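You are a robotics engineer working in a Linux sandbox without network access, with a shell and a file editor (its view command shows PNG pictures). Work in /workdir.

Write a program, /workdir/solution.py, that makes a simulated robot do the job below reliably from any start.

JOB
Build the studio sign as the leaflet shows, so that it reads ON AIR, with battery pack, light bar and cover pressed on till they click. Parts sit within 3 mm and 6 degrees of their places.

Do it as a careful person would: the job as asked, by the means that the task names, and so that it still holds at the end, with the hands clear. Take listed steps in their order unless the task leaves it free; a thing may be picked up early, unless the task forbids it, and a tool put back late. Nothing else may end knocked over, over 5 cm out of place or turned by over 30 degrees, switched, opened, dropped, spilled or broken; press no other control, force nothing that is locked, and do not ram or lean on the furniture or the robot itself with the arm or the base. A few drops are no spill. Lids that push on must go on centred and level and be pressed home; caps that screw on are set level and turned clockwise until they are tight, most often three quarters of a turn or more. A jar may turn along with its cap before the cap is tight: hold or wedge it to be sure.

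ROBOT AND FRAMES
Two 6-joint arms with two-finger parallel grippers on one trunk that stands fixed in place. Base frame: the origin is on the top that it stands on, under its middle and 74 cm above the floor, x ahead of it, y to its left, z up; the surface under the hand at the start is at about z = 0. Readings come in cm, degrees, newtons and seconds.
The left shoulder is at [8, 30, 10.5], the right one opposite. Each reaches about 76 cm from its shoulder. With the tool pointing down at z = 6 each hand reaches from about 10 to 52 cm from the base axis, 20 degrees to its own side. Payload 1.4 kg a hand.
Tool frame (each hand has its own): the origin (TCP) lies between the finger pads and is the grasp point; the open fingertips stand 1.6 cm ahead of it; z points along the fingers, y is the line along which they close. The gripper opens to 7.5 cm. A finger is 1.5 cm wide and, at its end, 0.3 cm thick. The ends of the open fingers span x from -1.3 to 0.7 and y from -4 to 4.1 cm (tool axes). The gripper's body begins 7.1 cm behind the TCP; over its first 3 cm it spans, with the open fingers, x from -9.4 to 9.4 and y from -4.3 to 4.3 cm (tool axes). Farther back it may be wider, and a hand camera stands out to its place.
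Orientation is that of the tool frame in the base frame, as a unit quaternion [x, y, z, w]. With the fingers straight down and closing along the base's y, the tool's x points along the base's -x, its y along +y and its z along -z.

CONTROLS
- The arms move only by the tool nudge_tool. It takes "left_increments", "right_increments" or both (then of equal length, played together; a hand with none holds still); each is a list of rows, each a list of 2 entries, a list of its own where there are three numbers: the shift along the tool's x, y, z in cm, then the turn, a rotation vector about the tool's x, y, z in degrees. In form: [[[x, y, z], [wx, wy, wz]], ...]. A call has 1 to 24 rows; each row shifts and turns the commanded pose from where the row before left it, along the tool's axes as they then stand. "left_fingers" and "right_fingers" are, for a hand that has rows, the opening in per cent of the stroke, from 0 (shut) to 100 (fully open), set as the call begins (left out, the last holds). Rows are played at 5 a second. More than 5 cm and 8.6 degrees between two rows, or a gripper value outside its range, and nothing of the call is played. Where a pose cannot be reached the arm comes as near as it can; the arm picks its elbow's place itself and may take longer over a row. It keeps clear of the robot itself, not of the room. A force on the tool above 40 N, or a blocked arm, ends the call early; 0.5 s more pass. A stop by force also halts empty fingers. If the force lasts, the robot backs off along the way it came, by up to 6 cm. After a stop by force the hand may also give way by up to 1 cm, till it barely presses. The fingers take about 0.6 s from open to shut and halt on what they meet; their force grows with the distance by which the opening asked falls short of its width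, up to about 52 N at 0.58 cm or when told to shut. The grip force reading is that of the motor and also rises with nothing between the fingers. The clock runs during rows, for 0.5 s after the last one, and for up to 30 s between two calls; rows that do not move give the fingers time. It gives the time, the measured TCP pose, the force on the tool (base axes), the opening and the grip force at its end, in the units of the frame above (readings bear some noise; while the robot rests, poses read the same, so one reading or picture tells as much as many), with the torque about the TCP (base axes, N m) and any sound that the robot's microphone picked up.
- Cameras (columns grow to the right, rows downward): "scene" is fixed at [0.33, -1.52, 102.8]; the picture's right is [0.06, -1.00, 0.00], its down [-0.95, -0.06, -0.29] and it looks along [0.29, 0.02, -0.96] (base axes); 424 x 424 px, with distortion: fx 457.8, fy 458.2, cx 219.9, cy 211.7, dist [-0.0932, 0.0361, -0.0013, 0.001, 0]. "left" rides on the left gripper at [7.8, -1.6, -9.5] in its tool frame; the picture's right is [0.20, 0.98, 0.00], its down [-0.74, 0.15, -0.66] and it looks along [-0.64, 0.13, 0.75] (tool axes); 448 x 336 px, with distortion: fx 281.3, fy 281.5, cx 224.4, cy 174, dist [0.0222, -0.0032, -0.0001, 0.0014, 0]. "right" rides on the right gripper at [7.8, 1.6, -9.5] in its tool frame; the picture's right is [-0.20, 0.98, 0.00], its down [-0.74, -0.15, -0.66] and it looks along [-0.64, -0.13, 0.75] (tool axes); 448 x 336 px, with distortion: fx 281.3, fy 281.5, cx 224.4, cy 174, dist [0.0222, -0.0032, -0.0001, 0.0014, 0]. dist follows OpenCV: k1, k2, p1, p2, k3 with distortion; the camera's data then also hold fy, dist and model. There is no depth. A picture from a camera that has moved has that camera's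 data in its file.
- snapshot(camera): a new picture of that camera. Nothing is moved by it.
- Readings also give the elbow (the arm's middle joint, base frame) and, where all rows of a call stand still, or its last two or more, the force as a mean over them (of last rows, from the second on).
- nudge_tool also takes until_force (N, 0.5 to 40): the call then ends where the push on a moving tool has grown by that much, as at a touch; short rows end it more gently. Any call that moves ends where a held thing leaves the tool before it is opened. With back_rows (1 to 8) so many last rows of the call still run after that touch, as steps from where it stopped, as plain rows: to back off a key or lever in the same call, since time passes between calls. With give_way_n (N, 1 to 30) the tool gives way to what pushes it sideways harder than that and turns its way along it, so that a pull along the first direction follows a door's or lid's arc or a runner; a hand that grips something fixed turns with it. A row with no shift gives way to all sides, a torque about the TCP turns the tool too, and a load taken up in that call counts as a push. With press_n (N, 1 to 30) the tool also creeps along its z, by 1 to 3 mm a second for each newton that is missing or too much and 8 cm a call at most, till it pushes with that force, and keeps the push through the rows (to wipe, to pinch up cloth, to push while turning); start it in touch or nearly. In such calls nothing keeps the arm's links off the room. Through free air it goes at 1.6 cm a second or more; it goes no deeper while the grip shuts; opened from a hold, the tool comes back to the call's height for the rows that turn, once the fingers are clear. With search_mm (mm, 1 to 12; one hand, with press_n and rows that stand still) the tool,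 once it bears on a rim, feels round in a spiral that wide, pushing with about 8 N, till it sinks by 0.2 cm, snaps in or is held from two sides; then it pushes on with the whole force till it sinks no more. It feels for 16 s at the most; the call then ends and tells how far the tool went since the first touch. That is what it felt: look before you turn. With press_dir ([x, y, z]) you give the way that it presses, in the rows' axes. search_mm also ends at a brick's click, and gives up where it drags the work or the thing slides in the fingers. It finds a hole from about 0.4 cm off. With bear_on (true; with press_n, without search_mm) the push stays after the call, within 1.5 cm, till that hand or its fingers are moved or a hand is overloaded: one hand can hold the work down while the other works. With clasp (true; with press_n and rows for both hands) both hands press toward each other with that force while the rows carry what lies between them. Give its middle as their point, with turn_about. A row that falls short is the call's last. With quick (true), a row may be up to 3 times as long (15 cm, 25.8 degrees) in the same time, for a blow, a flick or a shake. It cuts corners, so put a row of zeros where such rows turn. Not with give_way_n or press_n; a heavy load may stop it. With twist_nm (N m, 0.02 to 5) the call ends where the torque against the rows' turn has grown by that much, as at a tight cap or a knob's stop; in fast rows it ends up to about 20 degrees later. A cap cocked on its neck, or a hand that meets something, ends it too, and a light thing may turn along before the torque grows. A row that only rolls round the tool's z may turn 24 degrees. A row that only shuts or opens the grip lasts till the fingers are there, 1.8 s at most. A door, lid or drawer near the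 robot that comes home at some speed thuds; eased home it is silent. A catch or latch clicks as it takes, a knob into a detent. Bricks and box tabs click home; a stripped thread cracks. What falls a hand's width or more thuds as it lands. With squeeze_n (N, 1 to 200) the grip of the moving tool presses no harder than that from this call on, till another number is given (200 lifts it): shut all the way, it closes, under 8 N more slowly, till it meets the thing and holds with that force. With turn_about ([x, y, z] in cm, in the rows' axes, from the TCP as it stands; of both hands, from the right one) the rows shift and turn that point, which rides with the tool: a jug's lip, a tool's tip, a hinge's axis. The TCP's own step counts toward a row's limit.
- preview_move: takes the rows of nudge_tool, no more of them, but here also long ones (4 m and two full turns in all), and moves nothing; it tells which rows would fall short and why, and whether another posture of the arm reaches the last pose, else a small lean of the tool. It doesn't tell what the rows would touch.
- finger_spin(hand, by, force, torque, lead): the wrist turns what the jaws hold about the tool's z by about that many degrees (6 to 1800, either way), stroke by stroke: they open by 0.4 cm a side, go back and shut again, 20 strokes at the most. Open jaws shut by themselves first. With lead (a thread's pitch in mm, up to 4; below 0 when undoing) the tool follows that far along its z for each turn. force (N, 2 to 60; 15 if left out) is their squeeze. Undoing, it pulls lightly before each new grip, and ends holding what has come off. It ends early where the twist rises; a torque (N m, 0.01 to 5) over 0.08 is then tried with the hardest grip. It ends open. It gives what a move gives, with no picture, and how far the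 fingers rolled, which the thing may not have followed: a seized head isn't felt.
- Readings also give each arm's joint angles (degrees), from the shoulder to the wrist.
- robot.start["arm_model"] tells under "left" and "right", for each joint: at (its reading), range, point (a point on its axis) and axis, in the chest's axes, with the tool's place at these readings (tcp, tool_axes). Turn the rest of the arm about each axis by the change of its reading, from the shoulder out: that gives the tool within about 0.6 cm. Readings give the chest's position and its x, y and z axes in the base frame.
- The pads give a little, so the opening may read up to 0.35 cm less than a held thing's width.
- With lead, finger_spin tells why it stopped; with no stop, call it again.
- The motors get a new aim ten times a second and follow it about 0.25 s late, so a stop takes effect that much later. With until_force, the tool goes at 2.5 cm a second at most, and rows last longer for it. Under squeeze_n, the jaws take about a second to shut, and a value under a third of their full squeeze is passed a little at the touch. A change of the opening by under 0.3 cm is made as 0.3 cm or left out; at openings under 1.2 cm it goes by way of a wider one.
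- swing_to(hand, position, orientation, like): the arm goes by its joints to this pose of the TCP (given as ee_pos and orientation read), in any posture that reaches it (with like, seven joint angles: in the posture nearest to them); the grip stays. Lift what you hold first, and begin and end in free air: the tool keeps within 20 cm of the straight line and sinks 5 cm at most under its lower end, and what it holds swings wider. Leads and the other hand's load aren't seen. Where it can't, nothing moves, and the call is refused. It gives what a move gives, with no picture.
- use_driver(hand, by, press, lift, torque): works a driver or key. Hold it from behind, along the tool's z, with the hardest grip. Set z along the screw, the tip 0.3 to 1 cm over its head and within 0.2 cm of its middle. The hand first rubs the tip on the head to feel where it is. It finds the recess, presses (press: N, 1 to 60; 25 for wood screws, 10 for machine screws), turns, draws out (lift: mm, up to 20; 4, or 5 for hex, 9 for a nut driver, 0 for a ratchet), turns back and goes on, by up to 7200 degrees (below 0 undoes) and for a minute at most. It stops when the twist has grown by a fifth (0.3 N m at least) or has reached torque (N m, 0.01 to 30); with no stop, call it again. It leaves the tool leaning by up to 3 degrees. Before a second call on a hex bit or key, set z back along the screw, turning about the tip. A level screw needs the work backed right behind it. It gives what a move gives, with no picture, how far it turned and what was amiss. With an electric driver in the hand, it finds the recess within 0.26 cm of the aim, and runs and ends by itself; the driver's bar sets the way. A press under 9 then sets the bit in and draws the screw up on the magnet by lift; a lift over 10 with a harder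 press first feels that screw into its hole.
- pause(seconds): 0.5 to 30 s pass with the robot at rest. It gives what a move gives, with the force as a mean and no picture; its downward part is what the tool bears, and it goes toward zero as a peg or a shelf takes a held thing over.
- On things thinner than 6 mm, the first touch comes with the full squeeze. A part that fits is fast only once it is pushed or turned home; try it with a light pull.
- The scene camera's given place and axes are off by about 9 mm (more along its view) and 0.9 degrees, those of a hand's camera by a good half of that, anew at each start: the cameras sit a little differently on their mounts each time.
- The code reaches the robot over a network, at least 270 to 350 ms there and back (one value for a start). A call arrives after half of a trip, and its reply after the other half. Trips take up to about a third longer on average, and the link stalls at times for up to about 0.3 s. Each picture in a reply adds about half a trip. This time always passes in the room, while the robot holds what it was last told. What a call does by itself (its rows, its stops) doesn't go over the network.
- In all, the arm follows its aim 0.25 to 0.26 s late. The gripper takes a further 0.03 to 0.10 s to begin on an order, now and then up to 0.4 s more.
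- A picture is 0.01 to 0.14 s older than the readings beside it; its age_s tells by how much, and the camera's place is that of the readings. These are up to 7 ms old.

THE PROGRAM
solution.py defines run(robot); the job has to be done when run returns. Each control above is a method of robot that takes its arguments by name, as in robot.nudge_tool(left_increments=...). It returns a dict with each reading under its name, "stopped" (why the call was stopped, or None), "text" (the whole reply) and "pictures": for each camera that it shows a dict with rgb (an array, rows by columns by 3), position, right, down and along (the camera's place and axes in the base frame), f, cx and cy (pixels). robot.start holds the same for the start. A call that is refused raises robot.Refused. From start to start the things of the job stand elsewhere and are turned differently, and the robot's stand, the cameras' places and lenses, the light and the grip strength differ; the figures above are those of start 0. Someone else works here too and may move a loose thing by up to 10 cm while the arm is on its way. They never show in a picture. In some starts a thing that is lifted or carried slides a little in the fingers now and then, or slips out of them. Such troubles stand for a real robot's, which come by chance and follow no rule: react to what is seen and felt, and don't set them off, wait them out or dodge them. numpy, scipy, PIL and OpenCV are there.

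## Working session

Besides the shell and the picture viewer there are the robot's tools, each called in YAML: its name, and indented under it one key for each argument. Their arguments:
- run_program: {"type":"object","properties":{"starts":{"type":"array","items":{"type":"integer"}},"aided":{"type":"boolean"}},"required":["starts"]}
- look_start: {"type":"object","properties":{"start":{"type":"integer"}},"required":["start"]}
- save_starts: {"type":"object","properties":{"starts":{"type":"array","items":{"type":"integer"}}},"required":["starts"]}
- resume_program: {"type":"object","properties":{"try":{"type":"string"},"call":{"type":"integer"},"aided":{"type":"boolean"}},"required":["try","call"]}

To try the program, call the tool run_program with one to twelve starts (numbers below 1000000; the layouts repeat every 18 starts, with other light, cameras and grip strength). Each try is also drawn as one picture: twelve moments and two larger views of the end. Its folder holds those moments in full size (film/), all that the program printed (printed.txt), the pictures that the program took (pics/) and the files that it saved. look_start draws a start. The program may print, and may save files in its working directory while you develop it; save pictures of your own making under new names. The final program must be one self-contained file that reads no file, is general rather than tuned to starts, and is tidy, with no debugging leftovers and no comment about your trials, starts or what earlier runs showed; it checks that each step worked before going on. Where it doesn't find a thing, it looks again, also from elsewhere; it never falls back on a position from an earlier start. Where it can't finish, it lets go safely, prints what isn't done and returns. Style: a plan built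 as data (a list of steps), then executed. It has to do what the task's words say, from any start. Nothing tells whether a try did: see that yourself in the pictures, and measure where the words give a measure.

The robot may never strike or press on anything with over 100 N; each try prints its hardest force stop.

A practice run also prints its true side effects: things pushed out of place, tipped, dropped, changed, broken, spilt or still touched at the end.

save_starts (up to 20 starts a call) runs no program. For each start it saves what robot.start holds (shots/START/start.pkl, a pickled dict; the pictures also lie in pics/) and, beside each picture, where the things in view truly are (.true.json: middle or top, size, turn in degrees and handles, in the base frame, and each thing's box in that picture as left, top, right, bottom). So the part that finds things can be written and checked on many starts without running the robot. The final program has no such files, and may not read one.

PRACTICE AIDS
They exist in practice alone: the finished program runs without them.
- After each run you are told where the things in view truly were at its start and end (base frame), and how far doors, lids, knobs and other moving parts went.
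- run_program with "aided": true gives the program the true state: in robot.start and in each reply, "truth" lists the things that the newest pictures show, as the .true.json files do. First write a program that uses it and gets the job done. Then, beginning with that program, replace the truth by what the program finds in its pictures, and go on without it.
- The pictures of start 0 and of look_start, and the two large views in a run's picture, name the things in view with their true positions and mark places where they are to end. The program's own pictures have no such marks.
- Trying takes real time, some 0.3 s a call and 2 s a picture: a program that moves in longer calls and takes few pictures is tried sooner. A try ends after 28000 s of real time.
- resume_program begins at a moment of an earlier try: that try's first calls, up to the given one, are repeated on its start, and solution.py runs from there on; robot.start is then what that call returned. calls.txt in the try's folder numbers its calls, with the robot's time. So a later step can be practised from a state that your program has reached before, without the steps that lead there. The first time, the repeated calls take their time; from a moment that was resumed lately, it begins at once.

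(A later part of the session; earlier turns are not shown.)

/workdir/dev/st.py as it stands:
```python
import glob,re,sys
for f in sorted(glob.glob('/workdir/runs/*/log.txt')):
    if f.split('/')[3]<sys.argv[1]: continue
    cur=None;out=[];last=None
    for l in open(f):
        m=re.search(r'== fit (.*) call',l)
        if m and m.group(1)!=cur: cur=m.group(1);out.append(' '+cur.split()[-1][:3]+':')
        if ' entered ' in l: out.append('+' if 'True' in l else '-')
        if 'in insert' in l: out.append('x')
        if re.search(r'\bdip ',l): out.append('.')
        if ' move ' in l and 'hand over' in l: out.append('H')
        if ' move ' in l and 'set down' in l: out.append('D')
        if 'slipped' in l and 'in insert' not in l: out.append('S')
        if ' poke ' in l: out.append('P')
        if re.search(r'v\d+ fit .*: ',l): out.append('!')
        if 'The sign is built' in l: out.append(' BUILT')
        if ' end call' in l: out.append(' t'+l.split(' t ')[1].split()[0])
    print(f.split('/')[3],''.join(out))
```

run_program:
  starts: [109,110,117,120,229,213,219,230,243,111,112,121]
  aided: true

```text
start 109: the program ran to its end; ended at 839 s after 385 calls; force stops 0; side effects: none; picture: runs/040_start109/film.png
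truly, at the start (base frame, cm): o-shaped letter middle [19.6, 11.8, 2.9], turned 88.0 degrees; n-shaped letter middle [53.6, 29.2, 0.6], turned 114.0 degrees; a-shaped letter middle [49.7, 20.8, 3.5], turned 132.0 degrees; i-shaped letter middle [43.8, 28.1, 3.5], turned 130.0 degrees; r-shaped letter middle [26.6, 35.2, 0.6], turned 146.0 degrees; red panel middle [35.5, -22.3, 4.9], turned 0.0 degrees; light bar middle [39.5, 0.0, 1.7], turned -90.0 degrees; battery pack middle [45.1, 2.6, 2.0], turned 155.0 degrees; sign cover middle [35.5, -33.5, 1.9], turned 0.0 degrees; field recorder middle [48.0, 38.5, 3.1], turned -90.0 degrees; blue lead middle [33.4, 49.5, 0.3]; purple t-shirt middle [36.3, -51.2, 4.4], its own corners (two of the hem, then the upper outer ends) [[35.5, -41.8, 0.3], [38.1, -52.2, 0.2], [23.4, -43.1, 1.2], [42.2, -44.3, 0.1]], the middle of its top edge [33.1, -62.2, 0.5], 12% lying open; headphone amp middle [48.0, 51.5, 3.7], turned -90.0 degrees; purple lead middle [25.5, 49.5, 0.3]; blue work board middle [35.5, -4.0, 1.3], turned -90.0 degrees; sign plinth middle [29.1, -4.0, 6.1], turned -90.0 degrees
truly, at the end (base frame, cm): o-shaped letter middle [25.4, 4.6, 5.1], turned 90.0 degrees; n-shaped letter middle [25.4, 0.9, 5.1], turned -90.0 degrees; a-shaped letter middle [25.4, -5.1, 5.1], turned 90.0 degrees; i-shaped letter middle [25.4, -8.9, 5.1], turned 90.0 degrees; r-shaped letter middle [25.4, -12.7, 5.1], turned -90.0 degrees; red panel middle [27.2, -4.0, 6.5], turned 90.0 degrees; battery pack middle [32.1, -4.0, 3.6], turned 90.0 degrees; sign cover middle [27.2, -4.0, 11.3], turned 90.0 degrees; purple lead middle [25.5, 49.5, 0.3]; purple plug middle [23.4, 63.4, 0.6], turned 0.0 degrees; purple plug middle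 [27.6, 63.4, 0.6], turned 0.0 degrees; purple t-shirt middle [36.3, -51.2, 4.4], its own corners (two of the hem, then the upper outer ends) [[35.5, -41.8, 0.3], [38.1, -52.2, 0.2], [23.4, -43.1, 1.2], [42.2, -44.3, 0.1]], the middle of its top edge [33.1, -62.2, 0.5], 12% lying open; blue lead middle [33.4, 49.5, 0.3]; blue plug middle [31.4, 64.5, 0.7], turned 0.0 degrees; blue plug middle [35.6, 64.5, 0.7], turned 0.0 degrees; yellow plug middle [27.6, 78.3, 0.6], turned -180.0 degrees
fit letter N: the letter N is not as it was
The sign is built.

start 110: the program ran to its end; ended at 1080 s after 505 calls; force stops 0; side effects: none; picture: runs/040_start110/film.png
truly, at the start (base frame, cm): o-shaped letter middle [29.3, 12.8, 3.5], turned 90.0 degrees; n-shaped letter middle [35.5, 18.0, 3.5], turned -90.0 degrees; a-shaped letter middle [39.9, 23.9, 3.5], turned 177.0 degrees; i-shaped letter middle [39.0, 37.7, 1.4], turned -88.0 degrees; r-shaped letter middle [31.4, 26.5, 3.5], turned 41.0 degrees; red panel middle [35.5, -22.3, 4.9], turned 0.0 degrees; light bar middle [42.3, 4.9, 1.3], turned 63.0 degrees; battery pack middle [34.9, -27.1, 2.0], turned 91.0 degrees; sign cover middle [35.5, -33.5, 1.9], turned 0.0 degrees; field recorder middle [48.0, 38.5, 3.1], turned -90.0 degrees; purple t-shirt middle [36.3, -51.2, 4.4], its own corners (two of the hem, then the upper outer ends) [[35.5, -41.8, 0.3], [38.1, -52.2, 0.2], [23.4, -43.1, 1.2], [42.2, -44.3, 0.1]], the middle of its top edge [33.1, -62.2, 0.5], 12% lying open; blue lead middle [33.4, 49.5, 0.3]; headphone amp middle [48.0, 51.5, 3.7], turned -90.0 degrees; purple lead middle [25.5, 49.5, 0.3]; blue work board middle [35.5, -4.0, 1.3], turned -90.0 degrees; sign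 plinth middle [29.1, -4.0, 6.1], turned -90.0 degrees
truly, at the end (base frame, cm): o-shaped letter middle [25.5, 4.6, 5.1], turned 90.0 degrees; n-shaped letter middle [25.4, 0.9, 5.1], turned -90.0 degrees; a-shaped letter middle [25.4, -5.1, 5.1], turned 90.0 degrees; i-shaped letter middle [25.4, -9.0, 5.1], turned 90.0 degrees; r-shaped letter middle [25.4, -12.7, 5.1], turned -89.0 degrees; red panel middle [27.2, -4.1, 6.5], turned 90.0 degrees; battery pack middle [32.1, -4.0, 3.6], turned -90.0 degrees; sign cover middle [27.2, -4.0, 11.3], turned 90.0 degrees; purple lead middle [25.5, 49.5, 0.3]; blue lead middle [33.4, 49.5, 0.3]; purple t-shirt middle [36.3, -51.2, 4.4], its own corners (two of the hem, then the upper outer ends) [[35.5, -41.8, 0.3], [38.1, -52.2, 0.2], [23.4, -43.1, 1.2], [42.2, -44.3, 0.1]], the middle of its top edge [33.1, -62.2, 0.5], 12% lying open; headphone amp middle [48.0, 51.5, 3.7], turned -90.0 degrees; field recorder middle [48.0, 38.5, 3.1], turned -90.0 degrees
un
    getattr(job, action)(job.things.get(name))
    ~~~~~~~~~~~~~~~~~~~~^^^^^^^^^^^^^^^^^^^^^^
  File "solution.py", line 2732, in _rec_fit
    def _rec_fit(self,part): checkpoint(self,part.name);return _fit(self,part)
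                                                               ~~~~^^^^^^^^^^^
  File "solution.py", line 2634, in fit
    self.finder.review()
    ~~~~~~~~~~~~~~~~~~^^
  File "solution.py", line 2118, in review
    self.locate(part)
    ~~~~~~~~~~~^^^^^^
  File "solution.py", line 2162, in locate
    self.inspect(part, part.pose, [part])
    ~~~~~~~~~~~~^^^^^^^^^^^^^^^^^^^^^^^^^
  File "solution.py", line 2062, in inspect
    view = self.close_view(hint, parts, sights)
  File "solution.py", line 2055, in close_view
    arm = self.eyes.go_to_see(self.world.free_arms(), apply(T, part.shape.corners), 26 if part.long else 16, dislike, parts)
  File "solution.py", line 1606, in go_to_see
    self.world.go_along(arm, path)
    ~~~~~~~~~~~~~~~~~~~^^^^^^^^^^^
  File "solution.py", line 1380, in go_along
    if not arm.sweep(path, 3.4 if arm.part is None else 2.6):
           ~~~~~~~~~^^^^^^^^^^^^^^^^^^^^^^^^^^^^^^^^^^^^^^^^
  File "solution.py", line 1175, in sweep
    return self.follow(np.column_stack([np.interp(ticks, clock, joint) for joint in line.T]), **options)
           ~~~~~~~~~~~^^^^^^^^^^^^^^^^^^^^^^^^^^^^^^^^^^^^^^^^^^^^^^^^^^^^^^^^^^^^^^^^^^^^^^^^^^^^^^^^^^
  File "solution.py", line 2748, in _rec_follow
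    q0,h0,l0=self.q,self.heading,self.lead;r=_follow(self,postures,*a,**k);R=self.reply;s=self.side
                                             ~~~~~~~^^^^^^^^^^^^^^^^^^^^^^
  File "solution.py", line 1161, in follow
    done = self.command(aims + aims[-1:])
  File "solution.py", line 1145, in command
    self.nudge([[S[:3, 3].tolist(), rotvec(S[:3, :3]).tolist()] for S in steps], **options)
    ~~~~~~~~~~^^^^^^^^^^^^^^^^^^^^^^^^^^^^^^^^^^^^^^^^^^^^^^^^^^^^^^^^^^^^^^^^^^^^^^^^^^^^^
  File "solution.py", line 1124, in nudge
    self.read(self.robot.nudge_tool(**{self.side + "_increments": rows}, **options))
              ~~~~~~~~~~~~~~~~~~~~~^^^^^^^^^^^^^^^^^^^^^^^^^^^^^^^^^^^^^^^^^^^^^^^^
  File "solution.py", line 2702, in g
    r=f(**a);s.n+=1;s.last=r;s.note(r)
           ~~~~~~~~~~~~^^
Refused: row 1 steps farther than a row can; nothing moved

The sign is built.

start 117: the program ran to its end; ended at 842 s after 390 calls; force stops 0; side effects: none; picture: runs/040_start117/film.png
truly, at the start (base frame, cm): o-shaped letter middle [17.5, 2.9, 2.9], turned 101.0 degrees; n-shaped letter middle [35.5, 18.0, 3.5], turned -90.0 degrees; a-shaped letter middle [55.4, 26.5, 1.1], turned -3.0 degrees; i-shaped letter middle [39.3, 24.8, 3.5], turned -62.0 degrees; r-shaped letter middle [18.5, 16.4, 0.9], turned 147.0 degrees; red panel middle [35.5, -22.3, 4.9], turned 0.0 degrees; light bar middle [42.6, 3.1, 1.3], turned 77.0 degrees; battery pack middle [43.6, -12.7, 2.0], turned -64.0 degrees; sign cover middle [35.5, -33.5, 1.9], turned 0.0 degrees; field recorder middle [48.0, 38.5, 3.1], turned -90.0 degrees; purple t-shirt middle [36.3, -51.2, 4.4], its own corners (two of the hem, then the upper outer ends) [[35.5, -41.8, 0.3], [38.1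, -52.2, 0.2], [23.4, -43.1, 1.2], [42.2, -44.3, 0.1]], the middle of its top edge [33.1, -62.2, 0.5], 12% lying open; blue lead middle [33.4, 49.5, 0.3]; headphone amp middle [48.0, 51.5, 3.7], turned -90.0 degrees; purple lead middle [25.5, 49.5, 0.3]; blue work board middle [35.5, -4.0, 1.3], turned -90.0 degrees; sign plinth middle [29.1, -4.0, 6.1], turned -90.0 degrees
truly, at the end (base frame, cm): o-shaped letter middle [25.4, 4.7, 5.1], turned 90.0 degrees; n-shaped letter middle [25.5, 0.9, 5.1], turned -90.0 degrees; a-shaped letter middle [25.4, -5.1, 5.1], turned -90.0 degrees; i-shaped letter middle [25.5, -8.9, 5.1], turned -90.0 degrees; r-shaped letter middle [25.5, -12.8, 5.1], turned -90.0 degrees; red panel middle [27.2, -4.0, 6.5], turned 90.0 degrees; battery pack middle [32.1, -4.0, 3.6], turned -90.0 degrees; sign cover middle [27.2, -4.0, 11.3], turned 90.0 degrees; purple lead middle [25.5, 49.5, 0.3]; purple t-shirt middle [36.3, -51.2, 4.4], its own corners (two of the hem, then the upper outer ends) [[35.5, -41.8, 0.3], [38.1, -52.2, 0.2], [23.4, -43.1, 1.2], [42.2, -44.3, 0.1]], the middle of its top edge [33.1, -62.2, 0.5], 12% lying open; blue lead middle [33.4, 49.5, 0.3]; headphone amp middle [48.0, 51.5, 3.7], turned -90.0 degrees
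The sign is built.

start 120: the program ran to its end; ended at 1063 s after 466 calls; force stops 0; side effects: none; picture: runs/040_start120/film.png
truly, at the start (base frame, cm): o-shaped letter middle [24.5, 23.0, 3.5], turned 42.0 degrees; n-shaped letter middle [53.4, 33.4, 0.6], turned -76.0 degrees; a-shaped letter middle [44.3, 39.5, 3.5], turned 162.0 degrees; i-shaped letter middle [39.7, 28.5, 3.5], turned -40.0 degrees; r-shaped letter middle [13.7, 45.8, 2.9], turned 130.0 degrees; red panel middle [35.5, -12.3, 4.9], turned 0.0 degrees; light bar middle [44.8, 1.1, 1.3], turned 98.0 degrees; battery pack middle [36.9, -16.8, 2.0], turned -138.0 degrees; sign cover middle [35.5, -23.5, 1.9], turned 0.0 degrees; purple t-shirt middle [36.2, -41.2, 4.3], its own corners (two of the hem, then the upper outer ends) [[35.5, -31.8, 0.3], [38.1, -42.2, 0.2], [23.3, -33.2, 1.2], [42.2, -34.3, 0.1]], the middle of its top edge [33.1, -52.2, 0.5], 12% lying open; field recorder middle [48.0, 48.5, 3.1], turned -90.0 degrees; blue work board middle [35.5, 6.0, 1.3], turned -90.0 degrees; sign plinth middle [29.1, 6.0, 6.1], turned -90.0 degrees; studio sign leaflet middle [61.0, 6.0, 13.3], turned -90.0 degrees; blue lead middle [33.4, 59.5, 0.3]; headphone amp middle [48.0, 61.5, 3.7], turned -90.0 degrees
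truly, at the end (base frame, cm): o-shaped letter middle [25.4, 14.7, 5.1], turned -90.0 degrees; n-shaped letter middle [25.5, 10.9, 5.1], turned -90.0 degrees; a-shaped letter middle [25.4, 4.9, 5.1], turned 90.0 degrees; i-shaped letter middle [25.5, 1.1, 5.1], turned -90.0 degrees; r-shaped letter middle [25.4, -2.7, 5.1], turned -90.0 degrees; red panel middle [27.2, 6.0, 6.5], turned -90.0 degrees; battery pack middle [32.1, 6.0, 3.6], turned 90.0 degrees; sign cover middle [27.2, 6.0, 11.3], turned 90.0 degrees; purple lead middle [25.5, 59.5, 0.3]; blue lead middle [33.4, 59.5, 0.3]; purple t-shirt middle [36.2, -41.2, 4.3], its own corners (two of the hem, then the upper outer ends) [[35.5, -31.8, 0.3], [38.1, -42.2, 0.2], [23.3, -33.2, 1.2], [42.2, -34.3, 0.1]], the middle of its top edge [33.1, -52.2, 0.5], 12% lying open; purple plug middle [23.4, 73.4, 0.6], turned 0.0 degrees; purple plug middle [27.6, 73.4, 0.6], turned 0.0 degrees; blue plug middle [31.4, 74.5, 0.7], turned 0.0 degrees; blue plug middle [35.6, 74.5, 0.7], turned 0.0 degrees; field recorder middle [48.0, 48.5, 3.1], turned -90.0 degrees
The sign is built.

start 229: the program ran to its end; ended at 981 s after 430 calls; force stops 0; side effects: none; picture: runs/040_start229/film.png
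truly, at the start (base frame, cm): o-shaped letter middle [30.6, 18.7, 3.5], turned 38.0 degrees; n-shaped letter middle [48.3, 29.3, 3.5], turned 148.0 degrees; a-shaped letter middle [47.2, 21.7, 3.5], turned 59.0 degrees; i-shaped letter middle [39.2, 30.3, 3.5], turned -55.0 degrees; r-shaped letter middle [26.1, 33.9, 2.9], turned 144.0 degrees; red panel middle [35.5, -22.3, 4.9], turned 0.0 degrees; light bar middle [45.6, -0.5, 1.3], turned -90.0 degrees; battery pack middle [39.5, -6.2, 2.0], turned -73.0 degrees; sign cover middle [35.5, -33.5, 1.9], turned 0.0 degrees; field recorder middle [48.0, 38.5, 3.1], turned -90.0 degrees; purple t-shirt middle [36.3, -51.2, 4.4], its own corners (two of the hem, then the upper outer ends) [[35.5, -41.8, 0.3], [38.1, -52.2, 0.2], [23.4, -43.1, 1.2], [42.2, -44.3, 0.1]], the middle of its top edge [33.1, -62.2, 0.5], 12% lying open; blue lead middle [33.4, 49.5, 0.3]; headphone amp middle [48.0, 51.5, 3.7], turned -90.0 degrees; purple lead middle [25.5, 49.5, 0.3]; blue work board middle [35.5, -4.0, 1.3], turned -90.0 degrees; sign plinth middle [29.1, -4.0, 6.1], turned -90.0 degrees
truly, at the end (base frame, cm): o-shaped letter middle [25.4, 4.7, 5.1], turned -90.0 degrees; n-shaped letter middle [25.4, 0.9, 5.1], turned -90.0 degrees; a-shaped letter middle [25.4, -5.1, 5.1], turned -90.0 degrees; i-shaped letter middle [25.4, -8.9, 5.1], turned -90.0 degrees; r-shaped letter middle [25.4, -12.7, 5.1], turned -90.0 degrees; red panel middle [27.2, -3.9, 6.5], turned 90.0 degrees; sign cover middle [27.2, -4.0, 11.3], turned 90.0 degrees; purple lead middle [25.5, 49.5, 0.3]; purple t-shirt middle [36.3, -51.2, 4.4], its own corners (two of the hem, then the upper outer ends) [[35.5, -41.8, 0.3], [38.1, -52.2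, 0.2], [23.4, -43.1, 1.2], [42.2, -44.3, 0.1]], the middle of its top edge [33.1, -62.2, 0.5], 12% lying open; blue plug middle [31.4, 64.5, 0.7], turned 0.0 degrees; blue lead middle [33.4, 49.5, 0.3]; blue plug middle [35.6, 64.5, 0.7], turned 0.0 degrees; headphone amp middle [48.0, 51.5, 3.7], turned -90.0 degrees
The sign is built.

start 213: the program ran to its end; ended at 30 s after 21 calls; force stops 0; side effects: none; picture: runs/040_start213/film.png
truly, at the start (base frame, cm): o-shaped letter middle [17.5, 12.3, 3.5], turned -15.0 degrees; n-shaped letter middle [49.1, 23.4, 0.6], turned 106.0 degrees; a-shaped letter middle [33.5, 29.7, 0.6], turned 180.0 degrees; i-shaped letter middle [36.4, 17.0, 3.5], turned -3.0 degrees; r-shaped letter middle [24.8, 16.3, 3.5], turned 82.0 degrees; red panel middle [30.5, -27.3, 4.9], turned 0.0 degrees; light bar middle [41.5, -11.7, 1.3], turned -92.0 degrees; battery pack middle [35.0, -10.1, 2.0], turned -145.0 degrees; sign cover middle [30.5, -38.5, 1.9], turned 0.0 degrees; field recorder middle [43.0, 33.5, 3.1], turned -90.0 degrees; headphone amp middle [43.0, 46.5, 3.7], turned -90.0 degrees; blue lead middle [28.4, 44.5, 0.3]; studio sign leaflet middle [56.3, -11.5, 13.3], turned -89.0 degrees; blue work board middle [30.5, -9.0, 1.3], turned -90.0 degrees; purple lead middle [20.5, 44.5, 0.3]; sign plinth middle [24.1, -9.0, 6.1], turned -90.0 degrees
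truly, at the end (base frame, cm): o-shaped letter middle [17.5, 12.3, 3.5], turned -15.0 degrees; a-shaped letter middle [33.5, 29.7, 0.6], turned 180.0 degrees; i-shaped letter middle [36.4, 17.0, 3.5], turned -3.0 degrees; r-shaped letter middle [24.8, 16.3, 3.5], turned 82.0 degrees; red panel middle [30.5, -27.3, 4.9], turned 0.0 degrees; light bar middle [41.5, -11.7, 1.3], turned -92.0 degrees; sign cover middle [30.5, -38.5, 1.9], turned 0.0 degrees; purple plug middle [18.4, 58.4, 0.6], turned 0.0 degrees; purple lead middle [20.5, 44.5, 0.3]; purple plug middle [22.6, 58.4, 0.6], turned 0.0 degrees; purple t-shirt middle [31.3, -56.2, 4.4], its own corners (two of the hem, then the upper outer ends) [[30.5, -46.8, 0.3], [33.1, -57.2, 0.2], [18.4, -48.1, 1.2], [37.2, -49.3, 0.1]], the middle of its top edge [28.1, -67.2, 0.5], 12% lying open; blue plug middle [26.4, 59.5, 0.7], turned 0.0 degrees; blue lead middle [28.4, 44.5, 0.3]; blue plug middle [30.6, 59.5, 0.7], turned 0.0 degrees; yellow plug middle [18.4, 73.3, 0.6], turned 180.0 degrees; yellow plug middle [22.6, 73.3, 0.6], turned -180.0 degrees
survey work board: the work board is not to be seen
survey work board: the work board is not to be seen
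survey work board: the work board is not to be seen
survey work board: the work board is not to be seen
survey work board: the work board is not to be seen
Not done: survey work board, calibrate left arm, calibrate right arm, find battery pack, find light bar, find letter O, find letter N, find letter R, find letter I, find letter A, find red panel, find cover, fit battery pack, fit light bar, fit letter O, fit letter N, fit letter R, fit letter I, fit letter A, fit red panel, fit cover, park left arm, park right arm

start 219: the program ran to its end; ended at 823 s after 376 calls; force stops 0; side effects: none; picture: runs/040_start219/film.png
truly, at the start (base frame, cm): o-shaped letter middle [17.4, 15.5, 2.9], turned 151.0 degrees; n-shaped letter middle [49.3, 29.2, 3.5], turned 85.0 degrees; a-shaped letter middle [40.1, 22.1, 3.5], turned 131.0 degrees; i-shaped letter middle [33.9, 35.2, 0.6], turned -154.0 degrees; r-shaped letter middle [17.3, 25.1, 0.6], turned 77.0 degrees; red panel middle [35.5, -22.3, 4.9], turned 0.0 degrees; light bar middle [46.5, 8.1, 1.3], turned -83.0 degrees; battery pack middle [43.7, -6.6, 2.0], turned -116.0 degrees; sign cover middle [35.5, -33.5, 1.9], turned 0.0 degrees; field recorder middle [48.0, 38.5, 3.1], turned -90.0 degrees; purple t-shirt middle [36.3, -51.2, 4.4], its own corners (two of the hem, then the upper outer ends) [[35.5, -41.8, 0.3], [38.1, -52.2, 0.2], [23.4, -43.1, 1.2], [42.2, -44.3, 0.1]], the middle of its top edge [33.1, -62.2, 0.5], 12% lying open; blue lead middle [33.4, 49.5, 0.3]; headphone amp middle [48.0, 51.5, 3.7], turned -90.0 degrees; purple lead middle [25.5, 49.5, 0.3]; blue work board middle [35.5, -4.0, 1.3], turned -90.0 degrees; sign plinth middle [29.1, -4.0, 6.1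], turned -90.0 degrees
truly, at the end (base frame, cm): o-shaped letter middle [25.4, 4.7, 5.1], turned 90.0 degrees; n-shaped letter middle [25.4, 0.9, 5.1], turned -90.0 degrees; a-shaped letter middle [25.4, -5.1, 5.1], turned 90.0 degrees; i-shaped letter middle [25.4, -8.9, 5.1], turned -90.0 degrees; r-shaped letter middle [25.4, -12.7, 5.1], turned -90.0 degrees; red panel middle [27.2, -4.1, 6.5], turned 90.0 degrees; sign cover middle [27.2, -4.0, 11.3], turned 90.0 degrees; purple lead middle [25.5, 49.5, 0.3]; purple t-shirt middle [36.3, -51.2, 4.4], its own corners (two of the hem, then the upper outer ends) [[35.5, -41.8, 0.3], [38.1, -52.2, 0.2], [23.4, -43.1, 1.2], [42.2, -44.3, 0.1]], the middle of its top edge [33.1, -62.2, 0.5], 12% lying open; blue lead middle [33.4, 49.5, 0.3]; headphone amp middle [48.0, 51.5, 3.7], turned -90.0 degrees; field recorder middle [48.0, 38.5, 3.1], turned -90.0 degrees
fit letter R: the letter R slipped out of the left hand
The sign is built.

start 230: the program ran to its end; ended at 1080 s after 470 calls; force stops 0; side effects: none; picture: runs/040_start230/film.png
truly, at the start (base frame, cm): o-shaped letter middle [13.3, -6.1, 0.9], turned -42.0 degrees; n-shaped letter middle [48.6, 19.8, 0.6], turned -113.0 degrees; a-shaped letter middle [44.5, 15.2, 3.5], turned -167.0 degrees; i-shaped letter middle [32.0, 29.7, 0.6], turned 23.0 degrees; r-shaped letter middle [25.3, 22.8, 3.5], turned -153.0 degrees; red panel middle [30.5, -27.3, 4.9], turned 0.0 degrees; light bar middle [38.8, 2.8, 1.3], turned 109.0 degrees; battery pack middle [42.0, -11.5, 2.0], turned 146.0 degrees; sign cover middle [30.5, -38.5, 1.9], turned 0.0 degrees; field recorder middle [43.0, 33.5, 3.1], turned -90.0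 degrees; headphone amp middle [43.0, 46.5, 3.7], turned -90.0 degrees; blue lead middle [28.4, 44.5, 0.3]; blue work board middle [30.5, -9.0, 1.3], turned -90.0 degrees; studio sign leaflet middle [56.0, -9.0, 13.3], turned -90.0 degrees; purple lead middle [20.5, 44.5, 0.3]; sign plinth middle [24.1, -9.0, 6.1], turned -90.0 degrees
truly, at the end (base frame, cm): o-shaped letter middle [20.4, -0.3, 5.1], turned -90.0 degrees; n-shaped letter middle [20.5, -4.1, 5.1], turned -90.0 degrees; a-shaped letter middle [20.4, -10.1, 5.1], turned 90.0 degrees; i-shaped letter middle [20.4, -13.9, 5.1], turned 90.0 degrees; r-shaped letter middle [20.4, -17.7, 5.1], turned -90.0 degrees; red panel middle [22.2, -9.1, 6.5], turned 90.0 degrees; battery pack middle [27.1, -9.0, 3.6], turned 90.0 degrees; sign cover middle [22.2, -9.0, 11.3], turned 90.0 degrees; purple lead middle [20.5, 44.5, 0.3]; purple plug middle [22.6, 58.4, 0.6], turned 0.0 degrees; blue plug middle [26.4, 59.5, 0.7], turned 0.0 degrees; purple t-shirt middle [31.3, -56.2, 4.4], its own corners (two of the hem, then the upper outer ends) [[30.5, -46.8, 0.3], [33.1, -57.2, 0.2], [18.4, -48.1, 1.2], [37.2, -49.3, 0.1]], the middle of its top edge [28.1, -67.2, 0.5], 12% lying open; blue lead middle [28.4, 44.5, 0.3]; blue plug middle [30.6, 59.5, 0.7], turned 0.0 degrees; red plug middle [26.4, 72.5, 0.7], turned 180.0 degrees; red plug middle [30.6, 72.5, 0.7], turned -180.0 degrees
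fit letter N: the letter N is not as it was
The sign is built.

start 243: the program ran to its end; ended at 28 s after 21 calls; force stops 0; side effects: none; picture: runs/040_start243/film.png
truly, at the start (base frame, cm): o-shaped letter middle [17.5, 2.9, 2.9], turned 101.0 degrees; a-shaped letter middle [55.4, 26.5, 1.1], turned -3.0 degrees; i-shaped letter middle [39.3, 24.8, 3.5], turned -62.0 degrees; r-shaped letter middle [18.5, 16.4, 0.9], turned 147.0 degrees; red panel middle [35.5, -22.3, 4.9], turned 0.0 degrees; light bar middle [42.6, 3.1, 1.3], turned 77.0 degrees; battery pack middle [43.6, -12.7, 2.0], turned -64.0 degrees; sign cover middle [35.5, -33.5, 1.9], turned 0.0 degrees; field recorder middle [48.0, 38.5, 3.1], turned -90.0 degrees; purple t-shirt middle [36.3, -51.2, 4.4], its own corners (two of the hem, then the upper outer ends) [[35.5, -41.8, 0.3], [38.1, -52.2, 0.2], [23.4, -43.1, 1.2], [42.2, -44.3, 0.1]], the middle of its top edge [33.1, -62.2, 0.5], 12% lying open; blue lead middle [33.4, 49.5, 0.3]; headphone amp middle [48.0, 51.5, 3.7], turned -90.0 degrees; purple lead middle [25.5, 49.5, 0.3]; blue work board middle [35.5, -4.0, 1.3], turned -90.0 degrees; sign plinth middle [29.1, -4.0, 6.1], turned -90.0 degrees; studio sign leaflet middle [61.0, -4.0, 13.3], turned -90.0 degrees
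truly, at the end (base frame, cm): o-shaped letter middle [17.5, 2.9, 2.9], turned 101.0 degrees; n-shaped letter middle [35.5, 18.0, 3.5], turned -90.0 degrees; red panel middle [35.5, -22.3, 4.9], turned 0.0 degrees; battery pack middle [43.6, -12.7, 2.0], turned -64.0 degrees; sign cover middle [35.5, -33.5, 1.9], turned 0.0 degrees; purple lead middle [25.5, 49.5, 0.3]; purple plug middle [23.4, 63.4, 0.6], turned 0.0 degrees; purple t-shirt middle [36.3, -51.2, 4.4], its own corners (two of the hem, then the upper outer ends) [[35.5, -41.8, 0.3], [38.1, -52.2, 0.2], [23.4, -43.1, 1.2], [42.2, -44.3, 0.1]], the middle of its top edge [33.1, -62.2, 0.5], 12% lying open; purple plug middle [27.6, 63.4, 0.6], turned 0.0 degrees; blue plug middle [31.4, 64.5, 0.7], turned 0.0 degrees; blue lead middle [33.4, 49.5, 0.3]; blue plug middle [35.6, 64.5, 0.7], turned 0.0 degrees; yellow plug middle [23.4, 78.3, 0.6], turned 180.0 degrees; yellow plug middle [27.6, 78.3, 0.6], turned -180.0 degrees; red plug middle [31.4, 77.5, 0.7], turned 180.0 degrees; red plug middle [35.6, 77.5, 0.7], turned -180.0 degrees
survey work board: the work board is not to be seen
survey work board: the work board is not to be seen
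survey work board: the work board is not to be seen
survey work board: the work board is not to be seen
survey work board: the work board is not to be seen
Not done: survey work board, calibrate left arm, calibrate right arm, find battery pack, find light bar, find letter O, find letter N, find letter R, find letter I, find letter A, find red panel, find cover, fit battery pack, fit light bar, fit letter O, fit letter N, fit letter R, fit letter I, fit letter A, fit red panel, fit cover, park left arm, park right arm

start 111: the program ran to its end; ended at 803 s after 371 calls; force stops 0; side effects: none; picture: runs/040_start111/film.png
truly, at the start (base frame, cm): o-shaped letter middle [17.4, 15.5, 2.9], turned 151.0 degrees; n-shaped letter middle [49.3, 29.2, 3.5], turned 85.0 degrees; a-shaped letter middle [40.1, 22.1, 3.5], turned 131.0 degrees; i-shaped letter middle [33.9, 35.2, 0.6], turned -154.0 degrees; r-shaped letter middle [17.3, 25.1, 0.6], turned 77.0 degrees; red panel middle [35.5, -22.3, 4.9], turned 0.0 degrees; light bar middle [46.5, 8.1, 1.3], turned -83.0 degrees; battery pack middle [43.7, -6.6, 2.0], turned -116.0 degrees; sign cover middle [35.5, -33.5, 1.9], turned 0.0 degrees; field recorder middle [48.0, 38.5, 3.1], turned -90.0 degrees; purple t-shirt middle [36.3, -51.2, 4.4], its own corners (two of the hem, then the upper outer ends) [[35.5, -41.8, 0.3], [38.1, -52.2, 0.2], [23.4, -43.1, 1.2], [42.2, -44.3, 0.1]], the middle of its top edge [33.1, -62.2, 0.5], 12% lying open; blue lead middle [33.4, 49.5, 0.3]; headphone amp middle [48.0, 51.5, 3.7], turned -90.0 degrees; purple lead middle [25.5, 49.5, 0.3]; blue work board middle [35.5, -4.0, 1.3], turned -90.0 degrees; sign plinth middle [29.1, -4.0, 6.1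], turned -90.0 degrees
truly, at the end (base frame, cm): o-shaped letter middle [25.4, 4.7, 5.1], turned 90.0 degrees; n-shaped letter middle [25.4, 0.9, 5.1], turned -90.0 degrees; a-shaped letter middle [25.4, -5.1, 5.1], turned 90.0 degrees; i-shaped letter middle [25.4, -9.0, 5.1], turned -90.0 degrees; r-shaped letter middle [25.4, -12.7, 5.1], turned -90.0 degrees; red panel middle [27.2, -4.1, 6.5], turned 90.0 degrees; battery pack middle [32.1, -4.0, 3.7], turned -90.0 degrees; sign cover middle [27.2, -4.0, 11.3], turned 90.0 degrees; purple lead middle [25.5, 49.5, 0.3]; purple t-shirt middle [36.3, -51.2, 4.4], its own corners (two of the hem, then the upper outer ends) [[35.5, -41.8, 0.3], [38.1, -52.2, 0.2], [23.4, -43.1, 1.2], [42.2, -44.3, 0.1]], the middle of its top edge [33.1, -62.2, 0.5], 12% lying open; blue lead middle [33.4, 49.5, 0.3]; headphone amp middle [48.0, 51.5, 3.7], turned -90.0 degrees; field recorder middle [48.0, 38.5, 3.1], turned -90.0 degrees
The sign is built.

start 112: the program ran to its end; ended at 935 s after 432 calls; force stops 0; side effects: none; picture: runs/040_start112/film.png
truly, at the start (base frame, cm): o-shaped letter middle [17.5, -6.5, 0.6], turned 136.0 degrees; n-shaped letter middle [49.5, 19.6, 3.5], turned -39.0 degrees; a-shaped letter middle [40.1, 9.8, 3.5], turned 175.0 degrees; i-shaped letter middle [44.8, 8.4, 3.5], turned -85.0 degrees; r-shaped letter middle [21.2, 10.7, 3.5], turned 46.0 degrees; red panel middle [35.5, -32.3, 4.9], turned 0.0 degrees; light bar middle [42.3, -20.3, 1.3], turned 108.0 degrees; battery pack middle [43.1, -7.5, 2.0], turned 10.0 degrees; sign cover middle [35.5, -43.5, 1.9], turned 0.0 degrees; field recorder middle [48.0, 28.5, 3.1], turned -90.0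 degrees; blue lead middle [33.4, 39.5, 0.3]; headphone amp middle [48.0, 41.5, 3.7], turned -90.0 degrees; blue work board middle [35.5, -14.0, 1.3], turned -90.0 degrees; purple lead middle [25.5, 39.5, 0.3]; sign plinth middle [29.1, -14.0, 6.1], turned -90.0 degrees; studio sign leaflet middle [61.2, -14.1, 13.3], turned -90.0 degrees
truly, at the end (base frame, cm): o-shaped letter middle [25.4, -5.3, 5.1], turned 90.0 degrees; n-shaped letter middle [25.5, -9.1, 5.1], turned -90.0 degrees; a-shaped letter middle [25.4, -15.1, 5.1], turned -90.0 degrees; i-shaped letter middle [25.4, -18.9, 5.1], turned -90.0 degrees; r-shaped letter middle [25.4, -22.7, 5.1], turned -90.0 degrees; red panel middle [27.2, -13.9, 6.5], turned 90.0 degrees; light bar middle [28.8, -14.0, 3.3], turned 90.0 degrees; battery pack middle [32.1, -14.0, 3.6], turned -89.0 degrees; sign cover middle [27.2, -14.0, 11.3], turned 90.0 degrees; blue lead middle [33.4, 39.5, 0.3]; purple t-shirt middle [36.3, -61.2, 4.4], its own corners (two of the hem, then the upper outer ends) [[35.5, -51.8, 0.3], [38.1, -62.2, 0.2], [23.4, -53.1, 1.2], [42.2, -54.3, 0.1]], the middle of its top edge [33.1, -72.2, 0.5], 12% lying open
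fit letter A: a straight move is out of reach
fit letter A: a straight move is out of reach
The sign is built.

start 121: the program ran to its end; ended at 914 s after 406 calls; force stops 0; side effects: none; picture: runs/040_start121/film.png
truly, at the start (base frame, cm): o-shaped letter middle [30.6, 18.7, 3.5], turned 38.0 degrees; n-shaped letter middle [48.3, 29.3, 3.5], turned 148.0 degrees; a-shaped letter middle [47.2, 21.7, 3.5], turned 59.0 degrees; i-shaped letter middle [39.2, 30.3, 3.5], turned -55.0 degrees; r-shaped letter middle [26.1, 33.9, 2.9], turned 144.0 degrees; red panel middle [35.5, -22.3, 4.9], turned 0.0 degrees; light bar middle [45.6, -0.5, 1.3], turned -90.0 degrees; battery pack middle [39.5, -6.2, 2.0], turned -73.0 degrees; sign cover middle [35.5, -33.5, 1.9], turned 0.0 degrees; field recorder middle [48.0, 38.5, 3.1], turned -90.0 degrees; purple t-shirt middle [36.3, -51.2, 4.4], its own corners (two of the hem, then the upper outer ends) [[35.5, -41.8, 0.3], [38.1, -52.2, 0.2], [23.4, -43.1, 1.2], [42.2, -44.3, 0.1]], the middle of its top edge [33.1, -62.2, 0.5], 12% lying open; blue lead middle [33.4, 49.5, 0.3]; headphone amp middle [48.0, 51.5, 3.7], turned -90.0 degrees; purple lead middle [25.5, 49.5, 0.3]; blue work board middle [35.5, -4.0, 1.3], turned -90.0 degrees; sign plinth middle [29.1, -4.0, 6.1], turned -90.0 degrees
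truly, at the end (base frame, cm): o-shaped letter middle [25.4, 4.7, 5.1], turned -90.0 degrees; n-shaped letter middle [25.4, 0.9, 5.1], turned -91.0 degrees; a-shaped letter middle [25.4, -5.1, 5.1], turned -90.0 degrees; i-shaped letter middle [25.4, -8.9, 5.1], turned -89.0 degrees; r-shaped letter middle [25.4, -12.7, 5.1], turned -90.0 degrees; red panel middle [27.2, -4.1, 6.5], turned 90.0 degrees; battery pack middle [32.1, -4.0, 3.6], turned -90.0 degrees; sign cover middle [27.2, -4.0, 11.3], turned 90.0 degrees; purple lead middle [25.5, 49.5, 0.3]; purple plug middle [23.4, 63.4, 0.6], turned 0.0 degrees; purple plug middle [27.6, 63.4, 0.6], turned 0.0 degrees; purple t-shirt middle [36.3, -51.2, 4.4], its own corners (two of the hem, then the upper outer ends) [[35.5, -41.8, 0.3], [38.1, -52.2, 0.2], [23.4, -43.1, 1.2], [42.2, -44.3, 0.1]], the middle of its top edge [33.1, -62.2, 0.5], 12% lying open; blue plug middle [31.4, 64.5, 0.7], turned 0.0 degrees; blue lead middle [33.4, 49.5, 0.3]; yellow plug middle [23.4, 78.3, 0.6], turned 180.0 degrees; blue plug middle [35.6, 64.5, 0.7], turned 0.0 degrees
fit battery pack: the battery pack is not as it was
The sign is built.
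```

```bash
cd /workdir; ls; python3 dev/st.py 040; wc -l src/*.py; cat runs/040_start213/log.txt | head -50; ls runs/040_start213 runs/040_start213/pics
```

```text
dev
pics
runs
shots
solution.py
src
src_bak_0730
src_bak_0830
src_bak_1010
src_bak_1035
start0
v
040_start109  pac:..+ bar:+ O:.+ N:!H.+ R:H..+ I:.+ A:.+ pan:+ cov:+ BUILT t838.7
040_start110  pac:.+ bar:HD!+!!P O:D.+ N:..+ R:D..+ I:H...+ A:.+ pan:+ cov:+P BUILT t1080.3
040_start111  pac:.+ bar:H+ O:.+ N:.+ R:H.+ I:H.+ A:..+ pan:+ cov:+ BUILT t802.4
040_start112  pac:.+ bar:H+ O:H.+ N:.+ R:D.+ I:..+ A:!!.+ pan:++ cov:+ BUILT t935.2
040_start117  pac:....+ bar:H+ O:..+ N:..+ R:H.+ I:.+ A:H.+ pan:+ cov:+ BUILT t841.5
040_start120  pac:D..+ bar:H+ O:.+ N:H.+ R:D..+ I:..+ A:..+ pan:+ cov:+ BUILT t1062.5
040_start121  pac:!...+ bar:H+ O:..+ N:D.+ R:D.+ I:.+ A:..+ pan:+ cov:+ BUILT t913.7
040_start213  t30.2
040_start219  pac:.+ bar:H+ O:.+ N:..+ R:HS!H.+ I:H.+ A:.+ pan:+ cov:+ BUILT t822.5
040_start229  pac:.+ bar:H+ O:.+ N:D.+ R:D..+ I:..+ A:.+ pan:+ cov:+ BUILT t980.6
040_start230  pac:..+ bar:H+P O:H.+ N:!H.+ R:D.+ I:H.+ A:D.+ pan:+ cov:+ BUILT t1079.3
040_start243  t28.2
   161 src/a_kin.py
   107 src/b_shapes.py
   204 src/c_models.py
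   297 src/d_view.py
    62 src/e_hand.py
   163 src/f_space.py
   241 src/g_arm.py
   157 src/h_world.py
   218 src/i_eyes.py
   234 src/j_plan.py
   332 src/k_find.py
   168 src/l_skills.py
   227 src/m_seat.py
   105 src/n_job.py
  2676 total
v-01 == wake left arm call 0 t 0.0 cpu 1
v-01 == wake right arm call 7 t None cpu 1
v-01 == survey work board call 14 t None cpu 2
v-01 survey work board: the work board is not to be seen
v-01 == survey work board call 15 t None cpu 2
v-01 survey work board: the work board is not to be seen
v-01 == survey work board call 16 t None cpu 2
v-01 survey work board: the work board is not to be seen
v-01 == survey work board call 17 t None cpu 2
v-01 survey work board: the work board is not to be seen
v-01 == survey work board call 18 t None cpu 2
v-01 survey work board: the work board is not to be seen
v-01 Not done: survey work board, calibrate left arm, calibrate right arm, find battery pack, find light bar, find letter O, find letter N, find letter R, find letter I, find letter A, find red panel, find cover, fit battery pack, fit light bar, fit letter O, fit letter N, fit letter R, fit letter I, fit letter A, fit red panel, fit cover, park left arm, park right arm
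v-01 end call 21 t 30.2 cpu 2
runs/040_start213:
calls.txt
film
film.png
log.txt
moves.txt
pics
printed.txt
solution.py

runs/040_start213/pics:
000_left.json
000_left.png
000_right.json
000_right.png
000_scene.json
000_scene.png
004_left.json
004_left.png
006_left.json
006_left.png
009_left.json
009_left.png
013_right.json
013_right.png
015_right.json
015_right.png
018_right.json
018_right.png
019_scene.json
019_scene.png
020_scene.json
020_scene.png
021_scene.json
021_scene.png
022_scene.json
022_scene.png
023_scene.json
023_scene.png
```

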